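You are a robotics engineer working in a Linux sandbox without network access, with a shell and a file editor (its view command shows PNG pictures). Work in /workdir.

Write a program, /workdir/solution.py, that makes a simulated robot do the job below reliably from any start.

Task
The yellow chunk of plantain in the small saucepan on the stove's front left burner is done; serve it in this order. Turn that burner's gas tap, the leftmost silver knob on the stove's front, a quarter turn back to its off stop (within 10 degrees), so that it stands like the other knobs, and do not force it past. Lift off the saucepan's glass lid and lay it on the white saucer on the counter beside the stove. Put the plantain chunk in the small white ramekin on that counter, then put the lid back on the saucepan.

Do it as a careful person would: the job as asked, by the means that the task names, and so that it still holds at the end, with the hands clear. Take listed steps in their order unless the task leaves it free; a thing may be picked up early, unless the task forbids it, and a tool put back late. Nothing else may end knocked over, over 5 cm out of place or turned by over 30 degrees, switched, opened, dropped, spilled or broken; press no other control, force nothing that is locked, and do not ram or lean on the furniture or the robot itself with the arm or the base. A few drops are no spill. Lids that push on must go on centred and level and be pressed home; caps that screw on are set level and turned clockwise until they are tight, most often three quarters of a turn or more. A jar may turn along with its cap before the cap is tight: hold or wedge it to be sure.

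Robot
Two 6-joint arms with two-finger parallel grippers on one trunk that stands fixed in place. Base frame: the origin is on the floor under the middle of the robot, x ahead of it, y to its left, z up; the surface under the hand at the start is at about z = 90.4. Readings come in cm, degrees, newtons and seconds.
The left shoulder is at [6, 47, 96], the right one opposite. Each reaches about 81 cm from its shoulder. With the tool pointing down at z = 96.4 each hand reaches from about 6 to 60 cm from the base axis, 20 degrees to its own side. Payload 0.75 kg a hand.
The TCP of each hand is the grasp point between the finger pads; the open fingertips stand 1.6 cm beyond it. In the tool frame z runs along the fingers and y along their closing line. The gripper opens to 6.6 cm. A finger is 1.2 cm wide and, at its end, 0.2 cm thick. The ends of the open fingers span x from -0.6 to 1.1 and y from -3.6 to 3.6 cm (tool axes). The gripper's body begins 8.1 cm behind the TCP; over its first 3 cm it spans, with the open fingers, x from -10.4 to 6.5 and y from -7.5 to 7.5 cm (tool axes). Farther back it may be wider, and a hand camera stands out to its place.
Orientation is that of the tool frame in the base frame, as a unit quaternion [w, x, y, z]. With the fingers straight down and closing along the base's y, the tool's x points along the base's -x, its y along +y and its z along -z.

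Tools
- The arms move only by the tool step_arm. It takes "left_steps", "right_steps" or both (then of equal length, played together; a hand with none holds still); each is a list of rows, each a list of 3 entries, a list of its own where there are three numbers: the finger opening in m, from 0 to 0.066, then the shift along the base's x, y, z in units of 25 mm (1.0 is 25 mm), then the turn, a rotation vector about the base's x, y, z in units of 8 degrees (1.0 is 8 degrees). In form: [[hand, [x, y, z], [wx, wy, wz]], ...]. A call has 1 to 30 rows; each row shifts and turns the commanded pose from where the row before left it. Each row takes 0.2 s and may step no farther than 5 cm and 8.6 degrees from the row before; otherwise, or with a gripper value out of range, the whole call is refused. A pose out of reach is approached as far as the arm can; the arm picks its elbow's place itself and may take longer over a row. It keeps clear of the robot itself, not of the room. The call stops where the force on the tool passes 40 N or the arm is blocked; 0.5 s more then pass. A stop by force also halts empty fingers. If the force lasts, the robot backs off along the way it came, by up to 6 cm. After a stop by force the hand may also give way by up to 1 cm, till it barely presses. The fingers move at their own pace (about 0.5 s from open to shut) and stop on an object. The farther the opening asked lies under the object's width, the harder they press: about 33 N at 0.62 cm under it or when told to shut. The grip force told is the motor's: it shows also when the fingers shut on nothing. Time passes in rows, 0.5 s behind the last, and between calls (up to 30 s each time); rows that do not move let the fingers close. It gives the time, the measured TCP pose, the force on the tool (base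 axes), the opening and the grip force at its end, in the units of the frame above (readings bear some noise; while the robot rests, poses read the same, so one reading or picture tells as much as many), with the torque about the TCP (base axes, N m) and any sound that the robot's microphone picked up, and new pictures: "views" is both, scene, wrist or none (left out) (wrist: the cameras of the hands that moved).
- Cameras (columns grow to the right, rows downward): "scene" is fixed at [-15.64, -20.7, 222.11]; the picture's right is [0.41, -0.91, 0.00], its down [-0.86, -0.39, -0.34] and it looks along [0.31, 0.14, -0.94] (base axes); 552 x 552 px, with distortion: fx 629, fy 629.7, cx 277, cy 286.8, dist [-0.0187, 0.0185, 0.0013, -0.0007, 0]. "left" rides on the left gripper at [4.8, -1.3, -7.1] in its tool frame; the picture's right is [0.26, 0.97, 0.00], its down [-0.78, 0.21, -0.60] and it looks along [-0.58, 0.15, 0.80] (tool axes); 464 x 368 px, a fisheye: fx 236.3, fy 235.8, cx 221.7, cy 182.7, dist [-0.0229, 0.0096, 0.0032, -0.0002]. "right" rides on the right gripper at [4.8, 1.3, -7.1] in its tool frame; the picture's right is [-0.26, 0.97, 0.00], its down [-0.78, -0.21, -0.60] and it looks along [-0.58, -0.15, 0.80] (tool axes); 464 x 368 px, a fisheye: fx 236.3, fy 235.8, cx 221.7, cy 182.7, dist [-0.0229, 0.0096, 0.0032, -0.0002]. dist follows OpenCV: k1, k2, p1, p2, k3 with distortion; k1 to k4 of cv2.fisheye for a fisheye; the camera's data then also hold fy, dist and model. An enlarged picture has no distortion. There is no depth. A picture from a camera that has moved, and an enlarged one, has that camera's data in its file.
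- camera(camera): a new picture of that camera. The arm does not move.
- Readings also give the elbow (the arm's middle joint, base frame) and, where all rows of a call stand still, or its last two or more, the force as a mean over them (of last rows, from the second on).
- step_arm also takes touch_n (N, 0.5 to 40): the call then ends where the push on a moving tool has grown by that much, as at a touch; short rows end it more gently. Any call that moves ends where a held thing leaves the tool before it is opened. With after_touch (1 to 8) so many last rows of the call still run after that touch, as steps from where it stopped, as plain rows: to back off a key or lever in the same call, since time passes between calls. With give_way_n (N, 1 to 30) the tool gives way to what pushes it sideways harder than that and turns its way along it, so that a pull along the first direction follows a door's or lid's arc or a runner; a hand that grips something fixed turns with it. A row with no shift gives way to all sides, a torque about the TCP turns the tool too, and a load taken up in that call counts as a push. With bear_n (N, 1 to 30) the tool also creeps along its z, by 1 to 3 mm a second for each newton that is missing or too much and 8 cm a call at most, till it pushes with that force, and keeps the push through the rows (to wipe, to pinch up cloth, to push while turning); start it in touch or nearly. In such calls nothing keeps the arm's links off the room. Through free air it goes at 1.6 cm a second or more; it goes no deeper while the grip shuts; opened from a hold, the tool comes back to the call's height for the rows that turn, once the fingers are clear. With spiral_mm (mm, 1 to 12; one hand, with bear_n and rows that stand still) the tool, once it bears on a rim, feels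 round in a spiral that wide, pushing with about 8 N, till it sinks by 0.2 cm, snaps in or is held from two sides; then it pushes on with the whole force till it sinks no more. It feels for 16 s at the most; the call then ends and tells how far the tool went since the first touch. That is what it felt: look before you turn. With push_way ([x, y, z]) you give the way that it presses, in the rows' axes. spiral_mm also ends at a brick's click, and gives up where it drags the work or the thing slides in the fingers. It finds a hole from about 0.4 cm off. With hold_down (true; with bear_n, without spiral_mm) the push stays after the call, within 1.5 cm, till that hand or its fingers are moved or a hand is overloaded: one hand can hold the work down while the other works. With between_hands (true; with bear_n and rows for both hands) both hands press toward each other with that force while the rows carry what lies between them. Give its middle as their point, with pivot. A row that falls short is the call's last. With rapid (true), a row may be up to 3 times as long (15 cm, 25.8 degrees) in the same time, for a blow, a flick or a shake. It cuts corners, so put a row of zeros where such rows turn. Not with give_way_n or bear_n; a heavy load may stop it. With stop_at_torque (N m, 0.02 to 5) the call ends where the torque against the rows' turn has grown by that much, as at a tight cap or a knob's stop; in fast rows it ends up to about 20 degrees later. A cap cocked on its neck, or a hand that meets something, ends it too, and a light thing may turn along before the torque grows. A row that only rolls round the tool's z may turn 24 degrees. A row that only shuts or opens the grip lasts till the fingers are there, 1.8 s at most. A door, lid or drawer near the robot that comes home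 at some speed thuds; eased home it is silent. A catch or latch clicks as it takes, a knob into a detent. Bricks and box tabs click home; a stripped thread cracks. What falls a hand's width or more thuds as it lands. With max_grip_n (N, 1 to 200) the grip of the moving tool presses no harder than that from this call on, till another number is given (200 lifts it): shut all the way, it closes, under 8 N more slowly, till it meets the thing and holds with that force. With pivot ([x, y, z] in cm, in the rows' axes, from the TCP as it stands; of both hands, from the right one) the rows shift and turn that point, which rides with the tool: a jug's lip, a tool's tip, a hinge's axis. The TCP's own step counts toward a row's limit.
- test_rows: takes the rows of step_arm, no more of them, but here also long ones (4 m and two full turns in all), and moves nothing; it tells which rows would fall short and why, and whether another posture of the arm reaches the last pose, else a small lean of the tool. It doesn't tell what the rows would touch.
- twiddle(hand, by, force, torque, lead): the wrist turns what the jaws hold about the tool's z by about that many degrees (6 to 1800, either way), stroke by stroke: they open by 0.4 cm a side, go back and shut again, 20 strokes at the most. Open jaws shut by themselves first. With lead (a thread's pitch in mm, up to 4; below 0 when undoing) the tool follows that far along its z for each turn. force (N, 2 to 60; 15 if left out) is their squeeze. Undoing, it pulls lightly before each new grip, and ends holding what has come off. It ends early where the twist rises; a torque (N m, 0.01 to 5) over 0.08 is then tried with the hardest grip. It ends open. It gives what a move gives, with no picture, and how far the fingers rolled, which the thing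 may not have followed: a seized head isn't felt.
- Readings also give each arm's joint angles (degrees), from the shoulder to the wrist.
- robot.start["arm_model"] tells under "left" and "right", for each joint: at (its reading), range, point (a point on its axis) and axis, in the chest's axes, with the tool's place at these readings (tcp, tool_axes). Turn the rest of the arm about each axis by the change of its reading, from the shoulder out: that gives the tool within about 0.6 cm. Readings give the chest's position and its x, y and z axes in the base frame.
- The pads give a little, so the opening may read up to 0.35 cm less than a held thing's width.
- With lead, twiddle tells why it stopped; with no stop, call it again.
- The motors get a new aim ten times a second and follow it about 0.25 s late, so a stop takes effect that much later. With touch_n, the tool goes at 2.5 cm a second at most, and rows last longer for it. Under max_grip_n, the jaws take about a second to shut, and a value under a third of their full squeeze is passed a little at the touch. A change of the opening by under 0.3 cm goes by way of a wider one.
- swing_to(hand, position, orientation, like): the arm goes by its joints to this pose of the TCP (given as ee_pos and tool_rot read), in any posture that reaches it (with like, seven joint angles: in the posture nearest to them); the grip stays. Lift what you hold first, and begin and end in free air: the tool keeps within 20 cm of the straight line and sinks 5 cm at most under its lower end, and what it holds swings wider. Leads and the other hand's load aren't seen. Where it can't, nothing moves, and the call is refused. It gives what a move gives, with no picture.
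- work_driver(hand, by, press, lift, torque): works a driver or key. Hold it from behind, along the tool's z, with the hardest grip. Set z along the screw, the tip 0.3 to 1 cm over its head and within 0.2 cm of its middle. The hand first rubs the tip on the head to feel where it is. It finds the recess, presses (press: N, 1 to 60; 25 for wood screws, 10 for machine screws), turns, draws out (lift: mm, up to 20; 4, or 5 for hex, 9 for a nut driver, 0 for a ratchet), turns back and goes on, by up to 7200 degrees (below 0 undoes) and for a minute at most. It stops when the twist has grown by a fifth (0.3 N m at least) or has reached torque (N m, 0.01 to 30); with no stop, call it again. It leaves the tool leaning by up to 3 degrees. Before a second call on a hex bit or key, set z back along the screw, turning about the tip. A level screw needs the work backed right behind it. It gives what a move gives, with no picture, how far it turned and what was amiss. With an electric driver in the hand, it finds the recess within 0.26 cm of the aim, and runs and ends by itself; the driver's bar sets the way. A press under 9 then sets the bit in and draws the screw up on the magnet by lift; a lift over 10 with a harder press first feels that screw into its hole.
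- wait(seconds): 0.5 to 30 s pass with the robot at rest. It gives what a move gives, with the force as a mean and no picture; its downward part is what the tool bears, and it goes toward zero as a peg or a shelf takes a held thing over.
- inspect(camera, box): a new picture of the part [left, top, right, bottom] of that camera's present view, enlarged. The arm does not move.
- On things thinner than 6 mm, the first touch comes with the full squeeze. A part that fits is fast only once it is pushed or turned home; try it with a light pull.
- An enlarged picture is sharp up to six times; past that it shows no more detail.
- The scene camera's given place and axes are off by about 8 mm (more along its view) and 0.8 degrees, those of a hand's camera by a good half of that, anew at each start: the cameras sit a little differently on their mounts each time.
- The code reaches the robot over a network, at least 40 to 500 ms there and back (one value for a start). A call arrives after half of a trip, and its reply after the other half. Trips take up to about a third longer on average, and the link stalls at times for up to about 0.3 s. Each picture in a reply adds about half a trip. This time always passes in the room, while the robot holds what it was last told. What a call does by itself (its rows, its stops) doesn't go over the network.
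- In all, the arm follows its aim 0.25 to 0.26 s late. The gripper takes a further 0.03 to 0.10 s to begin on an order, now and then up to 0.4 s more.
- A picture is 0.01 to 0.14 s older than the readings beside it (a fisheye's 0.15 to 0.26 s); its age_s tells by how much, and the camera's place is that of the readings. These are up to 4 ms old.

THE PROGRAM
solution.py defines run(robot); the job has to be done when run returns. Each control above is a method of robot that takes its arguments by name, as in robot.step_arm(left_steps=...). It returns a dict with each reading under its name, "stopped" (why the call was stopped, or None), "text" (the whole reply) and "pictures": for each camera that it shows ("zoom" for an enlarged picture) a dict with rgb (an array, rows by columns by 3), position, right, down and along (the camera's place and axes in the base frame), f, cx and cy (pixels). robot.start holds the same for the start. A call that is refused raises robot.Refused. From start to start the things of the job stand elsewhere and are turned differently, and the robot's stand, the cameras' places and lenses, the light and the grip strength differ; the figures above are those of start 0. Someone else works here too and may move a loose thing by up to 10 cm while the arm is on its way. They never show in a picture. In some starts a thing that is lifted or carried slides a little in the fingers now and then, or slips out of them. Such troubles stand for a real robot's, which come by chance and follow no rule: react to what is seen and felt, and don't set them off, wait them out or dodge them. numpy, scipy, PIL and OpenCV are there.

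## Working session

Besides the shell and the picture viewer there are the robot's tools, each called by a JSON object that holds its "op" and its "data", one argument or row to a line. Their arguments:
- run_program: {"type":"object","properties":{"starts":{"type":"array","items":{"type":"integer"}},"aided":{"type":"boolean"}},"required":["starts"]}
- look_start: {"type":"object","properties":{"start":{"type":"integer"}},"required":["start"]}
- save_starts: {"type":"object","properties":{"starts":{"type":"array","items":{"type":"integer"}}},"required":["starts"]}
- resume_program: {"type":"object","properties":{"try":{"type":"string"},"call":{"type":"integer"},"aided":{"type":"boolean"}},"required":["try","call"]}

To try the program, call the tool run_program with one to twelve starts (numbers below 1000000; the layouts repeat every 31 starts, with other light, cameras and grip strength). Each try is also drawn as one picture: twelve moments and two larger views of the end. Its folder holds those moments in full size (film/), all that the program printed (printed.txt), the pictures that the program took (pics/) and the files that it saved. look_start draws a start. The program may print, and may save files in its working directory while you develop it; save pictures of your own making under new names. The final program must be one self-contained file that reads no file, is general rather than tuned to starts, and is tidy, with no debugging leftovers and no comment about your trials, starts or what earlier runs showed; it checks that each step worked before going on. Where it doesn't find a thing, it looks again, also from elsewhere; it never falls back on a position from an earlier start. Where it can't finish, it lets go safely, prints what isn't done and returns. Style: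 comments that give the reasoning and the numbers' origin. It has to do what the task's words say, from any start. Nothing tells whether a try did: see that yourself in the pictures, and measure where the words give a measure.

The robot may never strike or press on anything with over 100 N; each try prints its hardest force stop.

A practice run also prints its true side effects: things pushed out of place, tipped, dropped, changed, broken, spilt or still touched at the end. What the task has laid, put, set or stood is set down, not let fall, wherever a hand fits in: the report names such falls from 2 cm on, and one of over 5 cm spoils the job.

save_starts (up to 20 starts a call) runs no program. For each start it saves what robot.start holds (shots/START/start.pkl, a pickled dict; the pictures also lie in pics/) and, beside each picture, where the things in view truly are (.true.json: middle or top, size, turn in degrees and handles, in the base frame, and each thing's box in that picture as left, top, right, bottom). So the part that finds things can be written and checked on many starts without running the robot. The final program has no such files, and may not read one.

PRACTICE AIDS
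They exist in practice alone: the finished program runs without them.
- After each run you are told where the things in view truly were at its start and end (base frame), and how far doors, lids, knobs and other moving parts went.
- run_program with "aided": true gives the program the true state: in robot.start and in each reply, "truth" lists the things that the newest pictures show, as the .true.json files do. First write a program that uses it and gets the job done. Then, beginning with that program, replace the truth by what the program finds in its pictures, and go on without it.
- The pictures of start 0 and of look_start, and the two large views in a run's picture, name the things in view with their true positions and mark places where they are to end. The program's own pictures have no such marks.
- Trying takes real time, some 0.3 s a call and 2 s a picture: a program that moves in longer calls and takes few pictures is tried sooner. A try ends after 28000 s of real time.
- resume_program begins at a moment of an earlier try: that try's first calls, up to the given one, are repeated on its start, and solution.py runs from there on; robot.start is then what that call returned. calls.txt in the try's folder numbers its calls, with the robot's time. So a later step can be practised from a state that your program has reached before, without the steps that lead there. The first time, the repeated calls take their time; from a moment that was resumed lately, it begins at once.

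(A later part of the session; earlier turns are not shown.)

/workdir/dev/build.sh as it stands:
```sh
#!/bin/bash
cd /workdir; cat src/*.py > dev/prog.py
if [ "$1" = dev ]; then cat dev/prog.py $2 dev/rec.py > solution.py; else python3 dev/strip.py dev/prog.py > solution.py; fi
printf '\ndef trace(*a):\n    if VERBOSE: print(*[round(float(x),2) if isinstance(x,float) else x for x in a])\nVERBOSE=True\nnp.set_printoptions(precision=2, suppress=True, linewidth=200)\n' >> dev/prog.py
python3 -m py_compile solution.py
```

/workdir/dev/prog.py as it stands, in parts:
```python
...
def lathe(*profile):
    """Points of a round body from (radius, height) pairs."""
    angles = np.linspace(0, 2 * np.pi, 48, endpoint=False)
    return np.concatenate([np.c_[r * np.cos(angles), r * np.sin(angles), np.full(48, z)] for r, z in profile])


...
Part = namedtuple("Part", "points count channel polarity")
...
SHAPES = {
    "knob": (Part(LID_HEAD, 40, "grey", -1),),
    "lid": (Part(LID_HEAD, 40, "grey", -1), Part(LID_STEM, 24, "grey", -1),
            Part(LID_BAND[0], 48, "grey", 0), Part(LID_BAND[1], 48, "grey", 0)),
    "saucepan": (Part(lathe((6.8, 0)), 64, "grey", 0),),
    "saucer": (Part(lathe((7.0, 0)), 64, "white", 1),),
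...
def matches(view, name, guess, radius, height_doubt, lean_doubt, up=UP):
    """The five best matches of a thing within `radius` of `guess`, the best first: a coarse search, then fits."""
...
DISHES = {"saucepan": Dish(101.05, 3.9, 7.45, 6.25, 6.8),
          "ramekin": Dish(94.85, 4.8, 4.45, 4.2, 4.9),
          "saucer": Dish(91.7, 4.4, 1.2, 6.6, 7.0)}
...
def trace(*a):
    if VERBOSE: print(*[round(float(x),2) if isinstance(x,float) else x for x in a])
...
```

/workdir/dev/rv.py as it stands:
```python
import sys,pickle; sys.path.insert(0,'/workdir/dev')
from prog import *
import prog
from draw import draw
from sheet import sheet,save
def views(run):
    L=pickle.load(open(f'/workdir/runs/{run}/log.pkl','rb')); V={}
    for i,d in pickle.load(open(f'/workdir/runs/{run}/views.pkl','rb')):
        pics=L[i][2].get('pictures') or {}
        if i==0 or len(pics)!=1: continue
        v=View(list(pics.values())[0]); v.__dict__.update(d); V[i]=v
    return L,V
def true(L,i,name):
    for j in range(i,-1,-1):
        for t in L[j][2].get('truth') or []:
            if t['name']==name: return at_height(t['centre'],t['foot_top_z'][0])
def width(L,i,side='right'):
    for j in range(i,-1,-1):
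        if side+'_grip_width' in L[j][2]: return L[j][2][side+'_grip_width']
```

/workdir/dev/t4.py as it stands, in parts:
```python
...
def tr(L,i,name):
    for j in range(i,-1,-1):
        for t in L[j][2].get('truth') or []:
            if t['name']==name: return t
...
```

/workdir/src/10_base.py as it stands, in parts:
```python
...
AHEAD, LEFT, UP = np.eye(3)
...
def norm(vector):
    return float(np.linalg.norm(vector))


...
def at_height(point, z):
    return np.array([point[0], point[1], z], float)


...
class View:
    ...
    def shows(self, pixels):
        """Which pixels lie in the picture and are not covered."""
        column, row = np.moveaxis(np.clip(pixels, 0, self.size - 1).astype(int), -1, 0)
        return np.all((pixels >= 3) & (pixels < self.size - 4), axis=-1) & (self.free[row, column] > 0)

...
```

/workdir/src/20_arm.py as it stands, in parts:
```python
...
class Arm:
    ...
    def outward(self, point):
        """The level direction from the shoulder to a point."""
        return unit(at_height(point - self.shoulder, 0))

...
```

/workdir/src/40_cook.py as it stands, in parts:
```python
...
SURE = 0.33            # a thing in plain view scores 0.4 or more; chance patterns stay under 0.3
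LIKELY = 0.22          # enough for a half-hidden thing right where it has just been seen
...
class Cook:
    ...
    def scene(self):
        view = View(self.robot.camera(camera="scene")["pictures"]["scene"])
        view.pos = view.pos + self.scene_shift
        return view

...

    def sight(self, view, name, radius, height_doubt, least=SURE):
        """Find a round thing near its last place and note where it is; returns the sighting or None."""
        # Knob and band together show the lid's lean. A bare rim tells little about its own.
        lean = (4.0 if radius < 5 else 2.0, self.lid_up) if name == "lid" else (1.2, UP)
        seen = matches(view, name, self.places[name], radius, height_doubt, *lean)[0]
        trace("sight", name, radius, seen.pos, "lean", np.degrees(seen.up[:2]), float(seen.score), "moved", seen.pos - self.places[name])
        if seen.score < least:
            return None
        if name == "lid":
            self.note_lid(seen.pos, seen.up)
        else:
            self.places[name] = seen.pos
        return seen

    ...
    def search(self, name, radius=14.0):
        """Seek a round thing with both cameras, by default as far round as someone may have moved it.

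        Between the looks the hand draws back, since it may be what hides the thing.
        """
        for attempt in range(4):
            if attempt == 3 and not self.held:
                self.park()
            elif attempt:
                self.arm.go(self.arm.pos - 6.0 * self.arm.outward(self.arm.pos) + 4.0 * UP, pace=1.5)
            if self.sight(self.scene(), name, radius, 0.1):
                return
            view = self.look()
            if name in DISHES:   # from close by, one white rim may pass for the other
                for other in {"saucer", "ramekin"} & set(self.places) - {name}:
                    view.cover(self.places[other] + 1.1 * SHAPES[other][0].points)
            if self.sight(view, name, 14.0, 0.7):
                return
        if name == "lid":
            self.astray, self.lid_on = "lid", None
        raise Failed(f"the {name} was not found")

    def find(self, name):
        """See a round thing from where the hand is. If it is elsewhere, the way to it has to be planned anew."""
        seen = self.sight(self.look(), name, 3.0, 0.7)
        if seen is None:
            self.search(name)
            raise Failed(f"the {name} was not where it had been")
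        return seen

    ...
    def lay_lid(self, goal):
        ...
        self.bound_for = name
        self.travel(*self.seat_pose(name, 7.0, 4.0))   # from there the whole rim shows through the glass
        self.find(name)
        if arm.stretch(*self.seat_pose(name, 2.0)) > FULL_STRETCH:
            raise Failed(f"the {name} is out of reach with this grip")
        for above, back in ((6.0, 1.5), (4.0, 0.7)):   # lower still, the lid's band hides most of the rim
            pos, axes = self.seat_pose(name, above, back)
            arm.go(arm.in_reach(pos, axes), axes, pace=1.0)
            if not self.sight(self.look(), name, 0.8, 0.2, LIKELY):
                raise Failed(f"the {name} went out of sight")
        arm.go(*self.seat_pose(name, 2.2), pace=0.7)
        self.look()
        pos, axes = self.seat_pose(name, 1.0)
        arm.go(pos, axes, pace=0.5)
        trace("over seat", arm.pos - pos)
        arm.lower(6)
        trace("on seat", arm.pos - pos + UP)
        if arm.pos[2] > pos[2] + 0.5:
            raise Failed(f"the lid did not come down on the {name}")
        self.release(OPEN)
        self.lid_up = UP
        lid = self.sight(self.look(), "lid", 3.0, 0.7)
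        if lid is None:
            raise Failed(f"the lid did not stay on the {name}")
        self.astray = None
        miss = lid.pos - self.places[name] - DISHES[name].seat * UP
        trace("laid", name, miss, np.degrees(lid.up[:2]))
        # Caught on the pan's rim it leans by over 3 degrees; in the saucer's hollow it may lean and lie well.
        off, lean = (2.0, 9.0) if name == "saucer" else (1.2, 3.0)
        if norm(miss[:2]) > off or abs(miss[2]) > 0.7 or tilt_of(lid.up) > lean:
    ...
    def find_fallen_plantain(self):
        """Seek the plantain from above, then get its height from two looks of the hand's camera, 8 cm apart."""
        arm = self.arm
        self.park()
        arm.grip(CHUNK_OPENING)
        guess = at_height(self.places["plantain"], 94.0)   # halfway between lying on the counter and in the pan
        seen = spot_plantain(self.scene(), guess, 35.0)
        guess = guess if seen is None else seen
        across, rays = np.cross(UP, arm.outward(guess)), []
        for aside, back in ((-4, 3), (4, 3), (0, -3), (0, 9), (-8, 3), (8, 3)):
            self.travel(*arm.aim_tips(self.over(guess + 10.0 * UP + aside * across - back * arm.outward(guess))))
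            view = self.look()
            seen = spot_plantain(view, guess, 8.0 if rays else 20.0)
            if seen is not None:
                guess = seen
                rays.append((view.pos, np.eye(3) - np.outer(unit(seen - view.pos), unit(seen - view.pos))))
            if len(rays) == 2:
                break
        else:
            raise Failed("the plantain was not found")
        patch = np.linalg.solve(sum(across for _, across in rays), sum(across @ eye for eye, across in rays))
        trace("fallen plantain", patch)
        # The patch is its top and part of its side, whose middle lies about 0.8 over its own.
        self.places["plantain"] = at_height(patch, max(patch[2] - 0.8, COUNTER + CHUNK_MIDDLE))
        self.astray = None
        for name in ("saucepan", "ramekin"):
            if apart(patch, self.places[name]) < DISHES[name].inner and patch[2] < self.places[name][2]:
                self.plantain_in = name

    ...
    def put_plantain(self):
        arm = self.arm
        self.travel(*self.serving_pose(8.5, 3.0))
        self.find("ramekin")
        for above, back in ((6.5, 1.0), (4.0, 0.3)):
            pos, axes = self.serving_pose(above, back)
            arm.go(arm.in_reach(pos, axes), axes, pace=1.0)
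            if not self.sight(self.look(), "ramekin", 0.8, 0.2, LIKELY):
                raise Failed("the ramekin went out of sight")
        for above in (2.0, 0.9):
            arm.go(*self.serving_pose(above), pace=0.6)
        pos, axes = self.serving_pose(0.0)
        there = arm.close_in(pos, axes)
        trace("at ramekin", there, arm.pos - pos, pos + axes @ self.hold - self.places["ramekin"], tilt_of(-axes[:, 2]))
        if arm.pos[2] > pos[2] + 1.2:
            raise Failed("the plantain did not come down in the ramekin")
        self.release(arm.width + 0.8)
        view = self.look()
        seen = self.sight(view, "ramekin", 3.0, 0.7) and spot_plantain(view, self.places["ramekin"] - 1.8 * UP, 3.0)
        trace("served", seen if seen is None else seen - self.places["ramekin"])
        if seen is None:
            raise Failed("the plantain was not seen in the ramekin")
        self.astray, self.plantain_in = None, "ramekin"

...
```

```bash
cd /workdir/dev; cat > t14.py <<'E'
from t4 import *
import glob,os
rng=np.random.default_rng(0)
for run in sorted(os.path.basename(p) for p in glob.glob('../runs/01[12]_*')):
    L,V=views(run); T=open(f'../runs/{run}/trace.txt').read()
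    pan=at_height(tr(L,0,'saucepan lid')['centre'],101.05); last=None
    for m in re.finditer(r'#(\d+) sight (saucepan|saucer|ramekin) ',T):
        i=int(m[1]); name=m[2]
        if i not in V or V[i].tcp is None: continue
        if last==name and i-li<8: li=i; continue
        last=name; li=i; v=V[i]
        t=pan if name=='saucepan' else at_height(tr(L,i,name)['centre'],DISHES[name].height)
        g=t+np.r_[rng.uniform(-1,1,2),0]; out=[]
        for hd in (0.7,1.5):
            s=matches(v,name,g,3.0,hd,1.2)[0]; out+=[s.pos-t,'%.2f'%s.score]
        print(run,i,name,*out)
E
python3 t14.py
```

```text
011_start0 56 saucer [-0.33  0.04  0.27] 0.54 [-0.33  0.04  0.28] 0.52
011_start0 74 saucepan [-0.13  0.06  0.12] 0.60 [ 0.47  0.21 -1.56] 0.67
011_start0 91 ramekin [-0.4   0.09  0.52] 0.60 [-0.4   0.09  0.55] 0.60
011_start0 124 saucepan [-0.51  0.24  0.19] 0.56 [-0.51  0.24  0.19] 0.56
011_start22 60 ramekin [ 0.13  0.36 -0.06] 0.39 [ 0.18  0.4  -0.12] 0.39
011_start22 98 saucer [-0.15  0.33  0.13] 0.54 [-0.15  0.33  0.13] 0.53
011_start22 118 saucepan [ 0.1  -0.14 -0.12] 0.57 [ 0.05 -0.12 -0.08] 0.54
011_start22 136 ramekin [-0.49  0.36  0.28] 0.43 [-0.5   0.35  0.29] 0.43
011_start22 172 ramekin [-0.1   0.43  0.48] 0.67 [-0.11  0.43  0.5 ] 0.67
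011_start22 208 saucepan [-0.28  0.12 -0.02] 0.44 [-0.29  0.13  0.12] 0.43
011_start9 56 saucer [ 0.12 -0.05 -0.04] 0.56 [ 0.13 -0.05 -0.04] 0.57
011_start9 74 saucepan [ 0.12 -0.03 -0.55] 0.53 [ 0.15  0.47 -1.6 ] 0.66
011_start9 90 ramekin [-0.28 -0.02  0.5 ] 0.63 [-0.27 -0.01  0.48] 0.63
011_start9 123 saucepan [-0.05 -0.14  0.2 ] 0.47 [-0.05 -0.14  0.21] 0.47
012_start11 64 ramekin [-0.01  0.23  0.46] 0.44 [-0.01  0.23  0.47] 0.44
012_start11 101 saucer [-0.63 -0.45  0.51] 0.53 [-0.63 -0.45  0.51] 0.53
012_start11 121 saucepan [-0.53  0.44  0.14] 0.52 [-0.09  0.72 -1.52] 0.55
012_start11 137 ramekin [-0.53  0.06  0.71] 0.48 [-0.5   0.08  0.61] 0.52
012_start11 149 ramekin [-0.51  0.09  0.77] 0.52 [-0.52  0.08  0.79] 0.52
012_start11 176 ramekin [-0.8  -0.52  0.83] 0.56 [-0.81 -0.51  0.85] 0.56
012_start11 213 saucepan [-0.59  0.19  0.46] 0.43 [-0.6   0.19  0.46] 0.43
012_start13 57 ramekin [-0.08 -0.29  0.29] 0.54 [-0.08 -0.3   0.29] 0.54
012_start13 94 saucer [-0.19  0.05 -0.04] 0.39 [-0.19  0.05 -0.04] 0.39
012_start13 114 saucepan [-0.04 -0.23 -0.05] 0.57 [ 0.51  0.04 -1.75] 0.62
012_start13 129 ramekin [-0.1  -0.38  0.2 ] 0.55 [-0.11 -0.38  0.21] 0.55
012_start13 141 ramekin [ 0.   -0.38  0.23] 0.54 [ 0.   -0.38  0.23] 0.54
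012_start13 151 saucepan [-0.03 -0.26 -0.03] 0.58 [-0.03 -0.26 -0.03] 0.58
012_start13 166 saucepan [-0.05 -0.22 -0.06] 0.58 [-0.05 -0.22 -0.06] 0.58
012_start13 181 saucepan [-0.04 -0.27 -0.01] 0.58 [ 0.55  0.01 -1.76] 0.60
012_start2 55 ramekin [-0.36 -0.08  0.43] 0.50 [-0.36 -0.08  0.43] 0.50
012_start2 92 saucer [-0.35  0.45  0.18] 0.56 [-0.35  0.46  0.18] 0.56
012_start2 112 saucepan [-0.23  0.16  0.03] 0.57 [ 0.28  0.37 -1.55] 0.62
012_start2 127 ramekin [-0.31 -0.07  0.35] 0.64 [-0.31 -0.07  0.36] 0.63
012_start2 139 ramekin [-0.36 -0.11  0.39] 0.57 [-0.36 -0.11  0.4 ] 0.57
012_start2 166 ramekin [-0.35  0.62  0.57] 0.64 [-0.35  0.62  0.58] 0.64
012_start2 201 saucepan [-0.4  -0.01  0.07] 0.50 [-0.4  -0.01  0.07] 0.50
012_start3 57 ramekin [-0.51  0.15  0.83] 0.57 [-0.51  0.14  0.85] 0.57
012_start3 94 saucer [-0.64 -0.65  0.1 ] 0.64 [-0.64 -0.65  0.1 ] 0.64
012_start3 114 saucepan [-0.36  0.28  0.19] 0.56 [ 0.16  0.53 -1.5 ] 0.57
012_start3 129 ramekin [-0.51  0.19  0.56] 0.46 [-0.51  0.19  0.57] 0.46
012_start3 141 ramekin [-0.58  0.18  0.81] 0.54 [-0.59  0.18  0.83] 0.54
012_start3 168 ramekin [-0.64 -0.44  0.39] 0.46 [-0.65 -0.44  0.41] 0.46
012_start3 206 saucepan [-0.46  0.01  0.41] 0.51 [-0.46  0.01  0.42] 0.51
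012_start5 76 ramekin [ 0.46 -0.21 -0.39] 0.49 [ 0.47 -0.21 -0.39] 0.49
012_start5 113 saucer [-0.56 -0.78  0.52] 0.40 [-0.56 -0.78  0.52] 0.40
012_start5 134 saucepan [-0.06 -0.2  -0.12] 0.54 [ 0.54 -0.   -1.72] 0.57
012_start5 150 ramekin [-0.05 -0.42  0.19] 0.53 [-0.05 -0.42  0.2 ] 0.53
012_start5 187 ramekin [-0.78 -0.79  0.89] 0.52 [-0.79 -0.79  0.9 ] 0.52
012_start5 225 saucepan [-0.44 -0.14  0.07] 0.42 [-0.42 -0.14  0.09] 0.43
012_start6 57 ramekin [-0.34 -0.63  0.18] 0.50 [-0.34 -0.63  0.18] 0.50
012_start6 95 saucer [-0.55 -0.3   0.23] 0.54 [-0.56 -0.29  0.24] 0.54
012_start6 116 saucepan [ 0.2  -0.52 -0.6 ] 0.51 [ 0.25 -0.05 -1.65] 0.59
012_start6 131 ramekin [-0.36 -0.61  0.19] 0.58 [-0.36 -0.61  0.2 ] 0.58
012_start6 143 ramekin [-0.46 -0.66  0.23] 0.61 [-0.46 -0.66  0.24] 0.60
012_start6 170 ramekin [-0.68 -0.19  0.52] 0.51 [-0.68 -0.19  0.52] 0.51
012_start6 204 saucepan [-0.51 -0.04 -0.09] 0.57 [-0.51 -0.04 -0.1 ] 0.57
012_start7 56 saucer [-0.38 -0.29  0.27] 0.52 [-0.38 -0.29  0.27] 0.52
012_start7 75 saucepan [-0.57  0.32  0.31] 0.62 [-0.57  0.32  0.31] 0.62
012_start7 91 ramekin [-0.95  0.06  0.65] 0.59 [-0.95  0.06  0.67] 0.58
012_start7 125 saucepan [-0.6   0.09  0.3 ] 0.49 [-0.6   0.09  0.3 ] 0.49
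012_start8 55 saucer [ 0.04 -0.2  -0.52] 0.52 [ 0.04 -0.2  -0.52] 0.52
012_start8 74 saucepan [-0.04 -0.45 -0.08] 0.55 [ 0.4  -0.77 -0.67] 0.56
012_start8 89 ramekin [ 0.12 -0.56  0.2 ] 0.60 [ 0.12 -0.56  0.21] 0.60
012_start8 101 ramekin [ 0.11 -0.55  0.31] 0.56 [ 0.11 -0.55  0.31] 0.56
012_start8 123 saucepan [-0.19 -0.32 -0.07] 0.44 [-0.16 -0.33 -0.24] 0.46
```

```bash
cd /workdir/dev; cat > t14.py <<'E'
from t4 import *
import glob,os
rng=np.random.default_rng(0)
for run in sorted(os.path.basename(p) for p in glob.glob('../runs/01[12]_*')):
    L,V=views(run); T=open(f'../runs/{run}/trace.txt').read()
    pan=at_height(tr(L,0,'saucepan lid')['centre'],101.05); last=None
    for m in re.finditer(r'#(\d+) sight (saucepan) ',T):
        i=int(m[1]); name=m[2]
        if i not in V or V[i].tcp is None: continue
        v=V[i]
        t=pan
        g=t+np.r_[rng.uniform(-1,1,2),0]; out=[]
        for hd,shape in ((0.7,(Part(lathe((6.8, 0)), 64, "grey", 0),)),(1.5,(Part(lathe((6.8, 0)), 64, "grey", 0),Part(lathe((6.25, 0)), 64, "grey", 0)))):
            SHAPES['saucepan']=shape
            s=matches(v,name,g,3.0,hd,1.2); out+=[s[0].pos-t,'%.2f'%s[0].score]
        o=[x for x in s if norm(x.pos-s[0].pos)>0.6]
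        print(run,i,'%.1f'%(v.tcp[2]-t[2]),*out,'| next', *( [o[0].pos-t,'%.2f'%o[0].score] if o else []))
E
python3 t14.py
```

```text
011_start0 74 7.7 [-0.13  0.06  0.11] 0.60 [-0.04  0.06  0.08] 0.49 | next [ 0.38 -0.23 -0.47] 0.42
011_start0 77 3.3 [-0.19  0.16 -0.01] 0.53 [-0.13  0.18 -0.03] 0.43 | next [ 0.09 -0.2  -0.62] 0.39
011_start0 124 11.1 [-0.51  0.24  0.19] 0.56 [-0.48  0.24  0.15] 0.45 | next [-1.1  0.5  0.9] 0.37
011_start0 126 10.8 [-0.49  0.31  0.18] 0.45 [-0.83  0.6   0.7 ] 0.33 | next [-0.13  0.54  0.32] 0.26
011_start0 128 9.2 [-0.91  0.42  0.56] 0.41 [-0.61  0.63  0.52] 0.30 | next [-0.05  0.71  0.21] 0.27
011_start0 130 6.6 [-0.48  0.23  0.15] 0.26 [-0.57  0.63  0.36] 0.24 | next [-0.11  0.44  0.  ] 0.18
011_start22 118 7.3 [ 0.1  -0.14 -0.12] 0.57 [ 0.46 -0.32 -1.05] 0.38 | next [0.14 0.02 0.2 ] 0.38
011_start22 121 3.5 [ 0.25 -0.12 -0.19] 0.40 [ 0.08 -0.58  0.06] 0.32 | next [ 0.63 -0.44 -0.72] 0.25
011_start22 208 10.8 [-0.33  0.15  0.14] 0.44 [ 0.05  0.04 -0.26] 0.31 | next [-0.45  0.19  0.23] 0.30
011_start22 210 12.7 [-0.14  0.32  0.07] 0.47 [-0.4   0.56  0.59] 0.32 | next [-0.57  0.12  1.02] 0.25
011_start22 212 9.0 [ 0.08  0.38 -0.29] 0.47 [-0.04  0.64  0.07] 0.30 | next [-0.66  0.24  0.7 ] 0.29
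011_start22 214 6.8 [-0.1   0.36 -0.21] 0.26 [-2.39 -1.34  1.66] 0.16 | next [ 0.19  0.59 -0.41] 0.15
011_start9 74 7.6 [ 0.13 -0.03 -0.54] 0.53 [-0.23  0.26  0.01] 0.50 | next [ 0.16  0.02 -0.56] 0.42
011_start9 77 3.3 [ 0.05 -0.24 -0.48] 0.55 [ 0.05 -0.18 -0.49] 0.37 | next [-0.3   0.21  0.11] 0.36
011_start9 123 10.9 [-0.07 -0.13  0.21] 0.46 [-0.54 -0.02  0.73] 0.29 | next [-0.03 -0.13  0.19] 0.29
011_start9 125 11.5 [ 0.42 -0.05 -0.03] 0.50 [0.03 0.14 0.51] 0.34 | next [-0.53 -0.27  1.18] 0.27
011_start9 127 9.2 [ 0.29 -0.1   0.08] 0.33 [0.45 0.24 0.25] 0.25 | next [-0.15 -0.28  0.86] 0.23
011_start9 129 6.7 [ 1.88  0.28 -0.61] 0.26 [-1.15  0.24  1.36] 0.14 | next [0.11 0.23 0.25] 0.12
012_start11 121 7.6 [-0.53  0.45  0.14] 0.52 [-0.83  0.73  0.65] 0.41 | next [-0.44  0.47  0.1 ] 0.41
012_start11 213 10.7 [-0.59  0.19  0.45] 0.43 [-1.08  0.26  0.93] 0.31 | next [-0.57  0.19  0.43] 0.29
012_start11 215 10.1 [-0.68  0.01  0.35] 0.45 [-0.96  0.09  0.76] 0.25 | next [ 0.02 -0.12  0.28] 0.20
012_start11 217 8.3 [-0.37  0.02  0.47] 0.38 [-0.91  0.18  0.94] 0.23 | next [-0.57 -0.3   1.09] 0.17
012_start13 114 6.8 [-0.04 -0.23 -0.05] 0.57 [-0.03 -0.18 -0.44] 0.57 | next [ 0.08 -0.11  0.45] 0.39
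012_start13 151 7.5 [-0.03 -0.26 -0.03] 0.58 [ 0.06 -0.24 -0.06] 0.51 | next [-0.36  0.05  0.69] 0.40
012_start13 158 6.8 [-0.03 -0.22 -0.04] 0.59 [ 0.07 -0.2  -0.07] 0.46 | next [ 0.23 -0.5  -0.9 ] 0.33
012_start13 166 7.2 [-0.05 -0.22 -0.06] 0.58 [ 0.05 -0.2  -0.13] 0.51 | next [-0.35  0.1   0.7 ] 0.37
012_start13 173 7.2 [-0.03 -0.23  0.06] 0.58 [ 0.06 -0.19  0.06] 0.48 | next [ 0.41 -0.46 -0.62] 0.40
012_start13 181 7.1 [-0.04 -0.27 -0.01] 0.58 [ 0.05 -0.25 -0.03] 0.50 | next [ 0.44 -0.49 -0.69] 0.41
012_start2 112 7.1 [-0.23  0.15  0.03] 0.57 [-0.24  0.2  -0.31] 0.50 | next [-0.44  0.47  0.57] 0.40
012_start2 201 11.0 [-0.4  -0.01  0.07] 0.50 [-0.36  0.01 -0.12] 0.44 | next [-0.85  0.09  0.69] 0.33
012_start2 203 10.6 [ 0.27 -0.13 -0.46] 0.48 [-0.77  0.14  0.69] 0.32 | next [-0.28  0.01  0.09] 0.31
012_start2 205 8.5 [-0.23 -0.02  0.01] 0.41 [-0.79 -0.3   0.96] 0.23 | next [-0.64  0.14  0.52] 0.22
012_start3 114 7.6 [-0.36  0.28  0.19] 0.56 [-0.26  0.3   0.11] 0.48 | next [ 0.09  0.02 -0.52] 0.42
012_start3 206 11.1 [-0.46  0.01  0.41] 0.51 [-0.44  0.01  0.4 ] 0.39 | next [ 0.17 -0.05 -0.61] 0.34
012_start3 208 10.8 [ 0.23 -0.11 -0.01] 0.46 [ 0.23 -0.1  -0.04] 0.29 | next [-0.34 -0.01  0.37] 0.28
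012_start3 210 8.8 [-0.3   0.    0.36] 0.46 [-0.66  0.15  0.76] 0.29 | next [-0.21  0.07  0.34] 0.22
012_start5 134 6.9 [-0.04 -0.2  -0.13] 0.56 [ 0.15 -0.21 -0.29] 0.41 | next [-0.21 -0.66  0.23] 0.35
012_start5 225 10.8 [-0.43 -0.14  0.07] 0.42 [-0.13 -0.19 -0.52] 0.32 | next [-0.68 -0.08  0.44] 0.32
012_start5 227 11.3 [-0.22 -0.14  0.06] 0.50 [-0.48 -0.06  0.47] 0.34 | next [-0.59 -0.56  0.83] 0.29
012_start5 229 8.6 [ 0.24 -0.17 -0.29] 0.44 [ 0.26 -0.11 -0.22] 0.27 | next [-0.73 -0.53  0.59] 0.23
012_start6 116 7.4 [ 0.2  -0.52 -0.6 ] 0.51 [-0.17 -0.24 -0.04] 0.44 | next [ 0.16 -0.51 -0.67] 0.38
012_start6 204 10.2 [-0.51 -0.04 -0.08] 0.57 [-0.49 -0.04 -0.15] 0.50 | next [-0.58 -0.17  0.52] 0.42
012_start6 206 10.5 [-0.42 -0.07 -0.13] 0.55 [-0.4  -0.07 -0.16] 0.44 | next [-0.84  0.13  0.56] 0.43
012_start6 208 7.8 [-0.31 -0.17 -0.2 ] 0.40 [-0.65  0.06  0.29] 0.32 | next [-0.9  -0.37  0.85] 0.28
012_start7 75 8.2 [-0.58  0.32  0.31] 0.62 [-0.84  0.65  0.79] 0.46 | next [-0.49  0.36  0.28] 0.42
012_start7 125 11.4 [-0.6   0.09  0.3 ] 0.49 [-1.02  0.26  0.86] 0.36 | next [-0.57  0.09  0.28] 0.32
012_start7 127 10.7 [-0.24  0.08  0.22] 0.52 [-0.8   0.22  0.83] 0.38 | next [-0.42  0.04  0.29] 0.32
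012_start7 129 8.7 [-0.23 -0.13  0.21] 0.49 [-0.52  0.08  0.68] 0.35 | next [-0.85 -0.28  1.15] 0.28
012_start8 74 7.5 [ 0.38 -0.78 -0.7 ] 0.56 [ 0.05 -0.44 -0.15] 0.52 | next [-0.21 -0.11  0.51] 0.40
012_start8 123 10.8 [-0.19 -0.32 -0.07] 0.44 [-0.49 -0.24  0.22] 0.31 | next [-1.28 -0.52  0.34] 0.24
012_start8 125 9.9 [-0.42 -0.11  0.11] 0.44 [-0.42 -0.09  0.2 ] 0.34 | next [-0.02 -0.25 -0.27] 0.29
012_start8 127 8.6 [-0.2  -0.09 -0.14] 0.35 [-0.34  0.05  0.14] 0.31 | next [ 0.09 -0.11 -0.25] 0.24
```

```bash
cd /workdir; python3 - <<'E'
import re
p='src/40_cook.py'; s=open(p).read()
def rep(a,b,n=1):
    global s
    assert s.count(a)>=1,a
    if n: assert s.count(a)==n,(a,s.count(a))
    s=s.replace(a,b)
rep('''    def sight(self, view, name, radius, height_doubt, least=SURE):
        """Find a round thing near its last place and note where it is; returns the sighting or None."""
        # Knob and band together show the lid's lean. A bare rim tells little about its own.
        lean = (4.0 if radius < 5 else 2.0, self.lid_up) if name == "lid" else (1.2, UP)
''','''    def sight(self, view, name, radius, least=SURE):
        """Find a round thing near its last place and note where it is; returns the sighting or None."""
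        # The hand's errors make up to 1.5 cm of height, but that far down the inner edge of the pan's
        # rim passes for the outer one. To the scene camera, far above, neither height nor lean shows.
        close = view.tcp is not None
        height_doubt = 0.1 if not close else 0.2 if radius < 1 else 0.7 if name == "saucepan" else 1.5
        # Knob and band together show the lid's lean. A bare rim tells little about its own.
        lean = (4.0 if close else 2.0, self.lid_up) if name == "lid" else (1.2, UP)
''')
rep('''        Between the looks the hand draws back, since it may be what hides the thing.
        """
        for attempt in range(4):
''','''        Between the looks the hand draws back, since it may be what hides the thing.
        At the last a faint match will do, for the hand's camera checks it before anything is touched.
        """
        for attempt, least in enumerate((SURE, SURE, SURE, LIKELY)):
''')
rep('self.sight(self.scene(), name, radius, 0.1)','self.sight(self.scene(), name, radius, least)')
rep('self.sight(view, name, 14.0, 0.7)','self.sight(view, name, 14.0)')
rep('name, 3.0, 0.7)','name, 3.0)')
rep('"lid", 3.0, 0.7)','"lid", 3.0)')
rep('"ramekin", 3.0, 0.7)','"ramekin", 3.0)')
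rep('0.8, 0.2, LIKELY','0.8, LIKELY',2)
rep('''        across, rays = np.cross(UP, arm.outward(guess)), []
''','''        sideways, rays = np.cross(UP, arm.outward(guess)), []
''')
rep('aside * across','aside * sideways')
open(p,'w').write(s)
E
dev/build.sh dev; grep -n "sight(" src/40_cook.py
```

```text
69:    def sight(self, view, name, radius, least=SURE):
103:            if self.sight(self.scene(), name, radius, least):
109:            if self.sight(view, name, 14.0):
117:        seen = self.sight(self.look(), name, 3.0)
298:            if not self.sight(self.look(), name, 0.8, LIKELY):
311:        lid = self.sight(self.look(), "lid", 3.0)
435:            if not self.sight(self.look(), "ramekin", 0.8, LIKELY):
446:        seen = self.sight(view, "ramekin", 3.0) and spot_plantain(view, self.places["ramekin"] - 1.8 * UP, 3.0)
```

{"op": "run_program", "data": {
  "starts": [14,15,16],
  "aided": true
}}

```text
start 14: the program ran to its end; ended at 219 s after 146 calls; force stops 0; side effects: none; picture: runs/013_start14/film.png
truly, at the start (base frame, cm): front left burner knob middle [28.1, -32.4, 85.4], turned to 90.0 degrees (shut 0.0, open 160.0); saucepan lid middle [43.5, -35.8, 103.0], turned -90.0 degrees; saucer middle [56.3, -4.2, 90.9], turned -92.0 degrees; fried plantain chunk middle [43.5, -35.8, 95.3], turned -90.0 degrees; ramekin middle [35.1, -12.1, 92.5], turned -21.0 degrees; saucepan middle [41.1, -41.7, 97.5], turned -112.0 degrees; back left burner knob middle [28.1, -39.9, 85.4], turned to 0.0 degrees (shut 0.0, open 160.0); spark button middle [28.5, -26.0, 85.1], slid to -0.0 (shut 0.0, open 0.4); oven knob middle [28.1, -50.0, 85.4], turned to 0.0 degrees (shut 0.0, open 210.0); stew pot lid middle [47.5, -64.0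, 104.3], turned -90.0 degrees; back right burner knob middle [28.1, -59.8, 85.4], turned to 0.0 degrees (shut 0.0, open 160.0); stew pot middle [47.5, -64.0, 97.7], turned -30.0 degrees; tall pot lid middle [68.5, -36.8, 108.0], turned -90.0 degrees
truly, at the end (base frame, cm): front left burner knob middle [28.1, -32.4, 85.4], turned to -0.0 degrees (shut 0.0, open 160.0); saucepan lid middle [43.2, -35.7, 103.1], turned -88.0 degrees; saucer middle [56.4, -4.1, 90.9], turned -92.0 degrees; fried plantain chunk middle [35.3, -11.9, 92.1], turned -54.0 degrees; ramekin middle [35.1, -12.1, 92.5], turned -21.0 degrees; saucepan middle [41.1, -41.7, 97.5], turned -112.0 degrees; back left burner knob middle [28.1, -39.9, 85.4], turned to 0.0 degrees (shut 0.0, open 160.0); spark button middle [28.5, -26.0, 85.1], slid to -0.0 (shut 0.0, open 0.4); oven knob middle [28.1, -50.0, 85.4], turned to 0.0 degrees (shut 0.0, open 210.0); stew pot lid middle [47.5, -64.0, 104.3], turned -90.0 degrees; back right burner knob middle [28.1, -59.8, 85.4], turned to 0.0 degrees (shut 0.0, open 160.0); stew pot middle [47.5, -64.0, 97.7], turned -30.0 degrees; tall pot lid middle [68.5, -36.8, 108.0], turned -90.0 degrees
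truly, parts that move: front left burner knob turns from 0 (shut) to 160 (open) degrees: 90 at the start, -0 to 90 on the way, -0 at the end; back left burner knob turns from 0 (shut) to 160 (open) degrees: 0 at the start, 0 to 0 on the way, 0 at the end; spark button slides from 0 (shut) to 4 (open) mm: -0 at the start, -0 to -0 on the way, -0 at the end; oven knob turns from 0 (shut) to 210 (open) degrees: 0 at the start, 0 to 0 on the way, 0 at the end; back right burner knob turns from 0 (shut) to 160 (open) degrees: 0 at the start, 0 to 0 on the way, 0 at the end; front right burner knob turns from 0 (shut) to 160 (open) degrees: 0 at the start, 0 to 0 on the way, 0 at the end; oven door turns from 0 (shut) to 88 (open) degrees: -0 at the start, -0 to -0 on the way, -0 at the end; hood fan turns from 0 (shut) to 360 (open) degrees: 0 at the start, 0 to 0 on the way, 0 at the end

start 15: the program ran to its end; ended at 308 s after 221 calls; force stops 0; side effects: none; picture: runs/013_start15/film.png
truly, at the start (base frame, cm): front left burner knob middle [33.1, -32.4, 85.4], turned to 90.0 degrees (shut 0.0, open 160.0); saucepan lid middle [48.5, -35.8, 103.0], turned -90.0 degrees; saucer middle [57.1, -6.1, 90.9], turned 66.0 degrees; fried plantain chunk middle [48.5, -35.8, 95.3], turned -90.0 degrees; ramekin middle [40.2, -7.5, 92.5], turned -67.0 degrees; saucepan middle [46.1, -41.7, 97.5], turned -112.0 degrees; spark button middle [33.5, -26.0, 85.1], slid to -0.0 (shut 0.0, open 0.4); back left burner knob middle [33.1, -39.9, 85.4], turned to 0.0 degrees (shut 0.0, open 160.0); oven knob middle [33.1, -50.0, 85.4], turned to 0.0 degrees (shut 0.0, open 210.0)
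truly, at the end (base frame, cm): front left burner knob middle [33.1, -32.4, 85.4], turned to 0.0 degrees (shut 0.0, open 160.0); saucepan lid middle [48.1, -36.0, 103.2], turned -88.0 degrees; saucer middle [57.2, -6.2, 90.9], turned 66.0 degrees; fried plantain chunk middle [40.4, -7.3, 92.1], turned -53.0 degrees; ramekin middle [40.2, -7.5, 92.5], turned -67.0 degrees; saucepan middle [46.1, -41.7, 97.5], turned -112.0 degrees; spark button middle [33.5, -26.0, 85.1], slid to -0.0 (shut 0.0, open 0.4); back left burner knob middle [33.1, -39.9, 85.4], turned to 0.0 degrees (shut 0.0, open 160.0); oven knob middle [33.1, -50.0, 85.4], turned to 0.0 degrees (shut 0.0, open 210.0)
truly, parts that move: front left burner knob turns from 0 (shut) to 160 (open) degrees: 90 at the start, -0 to 90 on the way, 0 at the end; spark button slides from 0 (shut) to 4 (open) mm: -0 at the start, -0 to -0 on the way, -0 at the end; back left burner knob turns from 0 (shut) to 160 (open) degrees: 0 at the start, 0 to 0 on the way, 0 at the end; oven knob turns from 0 (shut) to 210 (open) degrees: 0 at the start, 0 to 0 on the way, 0 at the end; back right burner knob turns from 0 (shut) to 160 (open) degrees: 0 at the start, 0 to 0 on the way, 0 at the end; front right burner knob turns from 0 (shut) to 160 (open) degrees: 0 at the start, 0 to 0 on the way, 0 at the end; oven door turns from 0 (shut) to 88 (open) degrees: -0 at the start, -0 to -0 on the way, -0 at the end; hood fan turns from 0 (shut) to 360 (open) degrees: 0 at the start, 0 to 0 on the way, 0 at the end

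start 16: the program ran to its end; ended at 317 s after 223 calls; force stops 0; side effects: none; picture: runs/013_start16/film.png
truly, at the start (base frame, cm): front left burner knob middle [28.1, -17.4, 85.4], turned to 90.0 degrees (shut 0.0, open 160.0); saucepan lid middle [43.5, -20.8, 103.0], turned -90.0 degrees; saucer middle [55.6, 7.7, 90.9], turned -11.0 degrees; fried plantain chunk middle [43.5, -20.8, 95.3], turned -90.0 degrees; ramekin middle [35.0, 4.8, 92.5], turned -72.0 degrees; saucepan middle [41.1, -26.7, 97.5], turned -112.0 degrees; back left burner knob middle [28.1, -24.9, 85.4], turned to 0.0 degrees (shut 0.0, open 160.0); spark button middle [28.5, -11.0, 85.1], slid to -0.0 (shut 0.0, open 0.4); oven knob middle [28.1, -35.0, 85.4], turned to 0.0 degrees (shut 0.0, open 210.0); stew pot lid middle [47.5, -49.0, 104.3], turned -90.0 degrees; stew pot middle [47.5, -49.0, 97.7], turned -30.0 degrees; back right burner knob middle [28.1, -44.8, 85.4], turned to 0.0 degrees (shut 0.0, open 160.0); tall pot lid middle [68.5, -21.8, 108.0], turned -90.0 degrees; tall pot middle [68.5, -21.8, 99.6], turned -70.0 degrees; front right burner knob middle [28.1, -52.6, 85.4], turned to 0.0 degrees (shut 0.0, open 160.0)
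truly, at the end (base frame, cm): front left burner knob middle [28.1, -17.4, 85.4], turned to -0.0 degrees (shut 0.0, open 160.0); saucepan lid middle [43.5, -20.9, 103.0], turned -90.0 degrees; saucer middle [55.5, 7.6, 90.9], turned -12.0 degrees; fried plantain chunk middle [35.2, 5.2, 92.1], turned -63.0 degrees; ramekin middle [35.0, 4.8, 92.5], turned -71.0 degrees; saucepan middle [41.1, -26.7, 97.5], turned -112.0 degrees; back left burner knob middle [28.1, -24.9, 85.4], turned to 0.0 degrees (shut 0.0, open 160.0); spark button middle [28.5, -11.0, 85.1], slid to -0.0 (shut 0.0, open 0.4); oven knob middle [28.1, -35.0, 85.4], turned to 0.0 degrees (shut 0.0, open 210.0); stew pot lid middle [47.5, -49.0, 104.3], turned -90.0 degrees; stew pot middle [47.5, -49.0, 97.7], turned -30.0 degrees; back right burner knob middle [28.1, -44.8, 85.4], turned to 0.0 degrees (shut 0.0, open 160.0); tall pot lid middle [68.5, -21.8, 108.0], turned -90.0 degrees; tall pot middle [68.5, -21.8, 99.6], turned -70.0 degrees
truly, parts that move: front left burner knob turns from 0 (shut) to 160 (open) degrees: 90 at the start, -0 to 90 on the way, -0 at the end; back left burner knob turns from 0 (shut) to 160 (open) degrees: 0 at the start, 0 to 0 on the way, 0 at the end; spark button slides from 0 (shut) to 4 (open) mm: -0 at the start, -0 to -0 on the way, -0 at the end; oven knob turns from 0 (shut) to 210 (open) degrees: 0 at the start, 0 to 0 on the way, 0 at the end; back right burner knob turns from 0 (shut) to 160 (open) degrees: 0 at the start, 0 to 0 on the way, 0 at the end; front right burner knob turns from 0 (shut) to 160 (open) degrees: 0 at the start, 0 to 0 on the way, 0 at the end; oven door turns from 0 (shut) to 88 (open) degrees: -0 at the start, -0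 to -0 on the way, -0 at the end; gas valve turns from 0 (shut) to 90 (open) degrees: -0 at the start, -0 to -0 on the way, -0 at the end
```

```bash
cd /workdir; for s in 14 15 16; do echo == $s; cat runs/013_start$s/printed.txt | head -5; grep -E "SETBACK|STOP|SOUND|EXC|laid|served|at chunk|at ramekin|on seat|plan |tap " runs/013_start$s/trace.txt | cut -c1-170; done
```

```text
== 14
#8 tap [ 28.48 -32.78  85.4   -0.25   0.07   0.21  88.62] 0.04 3 4
#11 tap [ 28.95 -32.59  85.12   0.11  -0.32   0.39  89.2 ] 0.08 3 4
#14 tap [ 28.98 -32.55  85.08  -0.    -0.19   0.18  89.46] 0.13 4 3
#16 tap [ 29.02 -32.53  85.1    0.2   -0.02   0.36  89.55] 0.10 5 3
#24 tap [ 29.   -32.61  85.08  -0.25  -0.21  -0.47  15.59] 0.21 2 5
#27 tap [ 29.04 -32.61  85.09  -0.13  -0.37  -0.05  15.31] 0.11 2 2
#30 tap [ 29.03 -32.62  85.11   0.    -0.38  -0.13  15.59] 0.12 3 3
#38 tap [ 29.1  -32.64  85.13  -0.26   0.07   0.42   0.86] 0.15 2 4
#40 plan right 36 [(36, 'right'), (49.1, 'right'), (inf, 'left'), (inf, 'left')]
#70 on seat [0.23 0.11 0.09]
#75 laid saucer [0.09 0.09 0.12] [-0.29  0.14]
#89 at chunk True [0.06 0.03 0.1 ] 0.87 8.00
#104 at ramekin True [-0.05 -0.05  0.08] [ 0.13  0.15 -2.45] 8.00
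#109 served [ 0.29  0.29 -1.8 ]
#109 plan right 36 [(36, 'right'), (49.1, 'right'), (inf, 'left'), (50.5, 'left')]
#139 on seat [0.03 0.05 0.16]
#144 laid saucepan [-0.06  0.04  0.1 ] [0.47 0.09]
== 15
#8 tap [ 35.21 -33.14  85.73   1.23   1.87  -0.12  88.81] 0.74 3 5
#11 tap [ 34.91 -32.21  85.75   0.19  -0.54  -0.23  90.15] 0.42 3 3
#15 tap [ 34.86 -32.14  85.61   0.53  -0.38  -0.29  90.32] 0.40 3 3
#17 tap [ 34.84 -32.09  85.55   0.04  -0.23  -0.02  90.27] 0.24 2 3
#24 tap [ 34.79 -31.92  85.7   -0.25   0.73  -0.48  34.47] 0.71 3 2
#27 tap [ 35.   -31.69  85.95   0.09   0.24   0.07  33.11] 6.84 2 2
#29 tap [ 35.07 -31.77  85.86  -0.21  -0.14   0.17  33.28] 6.44 2 4
#38 tap [ 34.75 -32.03  85.57   0.65  -0.03  -0.16  12.53] 1.09 3 3
#41 tap [ 34.91 -31.95  85.75  -0.52   0.42   0.41  11.66] 0.58 2 2
#43 tap [ 34.98 -31.93  85.68  -0.04  -0.34  -0.18  11.81] 0.33 2 2
#51 tap [ 34.81 -32.07  85.63  -0.04   0.04  -0.    11.88] 0.45 3 2
#54 tap [ 34.92 -31.97  85.75   0.06   0.26   0.09  10.92] 0.45 2 2
#56 tap [ 35.04 -31.93  85.68  -0.37  -0.88   0.12  11.41] 0.43 2 2
#64 tap [ 34.77 -32.13  85.57   0.86   0.45  -0.15  13.12] 0.94 3 3
#67 tap [ 34.93 -32.01  85.79  -0.34   0.46   0.04  13.32] 0.64 2 3
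#69 tap [ 34.94 -31.94  85.66  -0.14  -0.04   0.07  13.17] 0.37 2 3
#77 tap [ 34.83 -32.09  85.57   0.23  -0.22  -0.22  14.28] 0.47 3 3
#80 tap [ 34.89 -31.99  85.71  -0.39   0.43   0.15  14.92] 0.48 2 3
#82 tap [ 34.95 -31.91  85.72   0.09  -0.32   0.01  13.69] 0.35 2 4
#90 tap [ 34.81 -32.06  85.61   0.16   0.38  -0.04  13.68] 0.66 3 2
#92 SETBACK the gas tap still stands at 14 degrees
#97 tap [ 35.   -32.2   85.67  -0.68   0.49   0.92  13.8 ] 2.56 3 4
#99 tap [ 34.89 -32.19  85.63   0.33  -0.21  -0.94  15.08] 0.40 3 2
#103 tap [ 35.   -31.9   85.82  -0.1   -0.51   0.11  14.8 ] 0.69 2 2
#105 tap [ 34.98 -31.85  85.75   0.09   0.04   0.24  13.72] 0.36 2 3
#114 tap [ 34.76 -32.01  85.52   1.24  -0.44  -0.37  -0.52] 0.90 3 2
#116 plan right 36 [(36, 'right'), (49.1, 'right'), (inf, 'left'), (inf, 'left')]
#146 on seat [ 0.44 -0.02  0.24]
#151 laid saucer [ 0.34 -0.17  0.18] [-2.65 -0.26]
#165 at chunk True [-0.04  0.05  0.08] 0.62 8.00
#181 at ramekin True [-0.02  0.02 -0.18] [ 0.13  0.15 -2.45] 8.00
#186 served [ 0.33  0.23 -1.8 ]
#186 plan right 35 [(35, 'right'), (49.0, 'right'), (inf, 'left'), (inf, 'left')]
#214 on seat [ 0.13 -0.03  0.35]
#219 laid saucepan [ 0.44 -0.24 -0.02] [2.62 1.32]
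== 16
#8 tap [ 28.49 -15.8   85.5   -3.34   0.95  -1.31  90.08] 0.79 5 4
#11 tap [ 28.31 -15.74  85.55   0.27  -0.04  -0.1   89.55] 0.46 5 3
#14 tap [ 28.26 -15.73  85.42   0.43  -0.16  -0.03  89.72] 0.41 5 1
#16 tap [ 28.19 -15.68  85.34  -0.03  -0.16  -0.13  89.7 ] 0.36 7 2
#23 tap [ 28.21 -15.65  85.54  -0.32   0.21  -0.19  27.2 ] 0.61 4 5
#27 tap [ 28.48 -15.75  85.44   0.01   0.21  -0.11  25.69] 6.65 10 3
#30 tap [ 28.54 -15.76  85.23   0.49  -0.01   0.07  25.23] 6.44 6 5
#38 tap [ 28.19 -15.67  85.41   0.    -0.31   0.18   0.19] 0.66 4 4
#40 plan right 26 [(inf, 'right'), (48.1, 'right'), (inf, 'left'), (inf, 'left')]
#69 on seat [ 0.12  0.1  -0.2 ]
#74 laid ramekin [ 0.32 -0.19 -0.17] [0.14 0.23]
#74 plan left 26 [(inf, 'right'), (26, 'left')]
#108 on seat [ 0.19 -0.19 -0.03]
#113 laid saucer [-0.01 -0.31 -0.05] [0.87 0.41]
#127 at chunk True [-0.03 -0.07 -0.02] 0.26 8.00
#142 at ramekin True [-0.09  0.02 -0.1 ] [ 0.23  0.42 -2.35] 19.00
#147 served [ 0.33  0.59 -1.8 ]
#147 plan left 30 [(54, 'right'), (50.9, 'right'), (inf, 'left'), (48.5, 'left')]
#181 on seat [ 0.02 -0.01 -0.07]
#186 laid ramekin [-0.08 -0.08 -0.14] [-0.31 -0.29]
#186 plan right 24 [(24, 'right'), (inf, 'left')]
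#216 on seat [-0.02  0.06  0.14]
#221 laid saucepan [ 0.1  -0.09  0.17] [-0.49  0.2 ]
```

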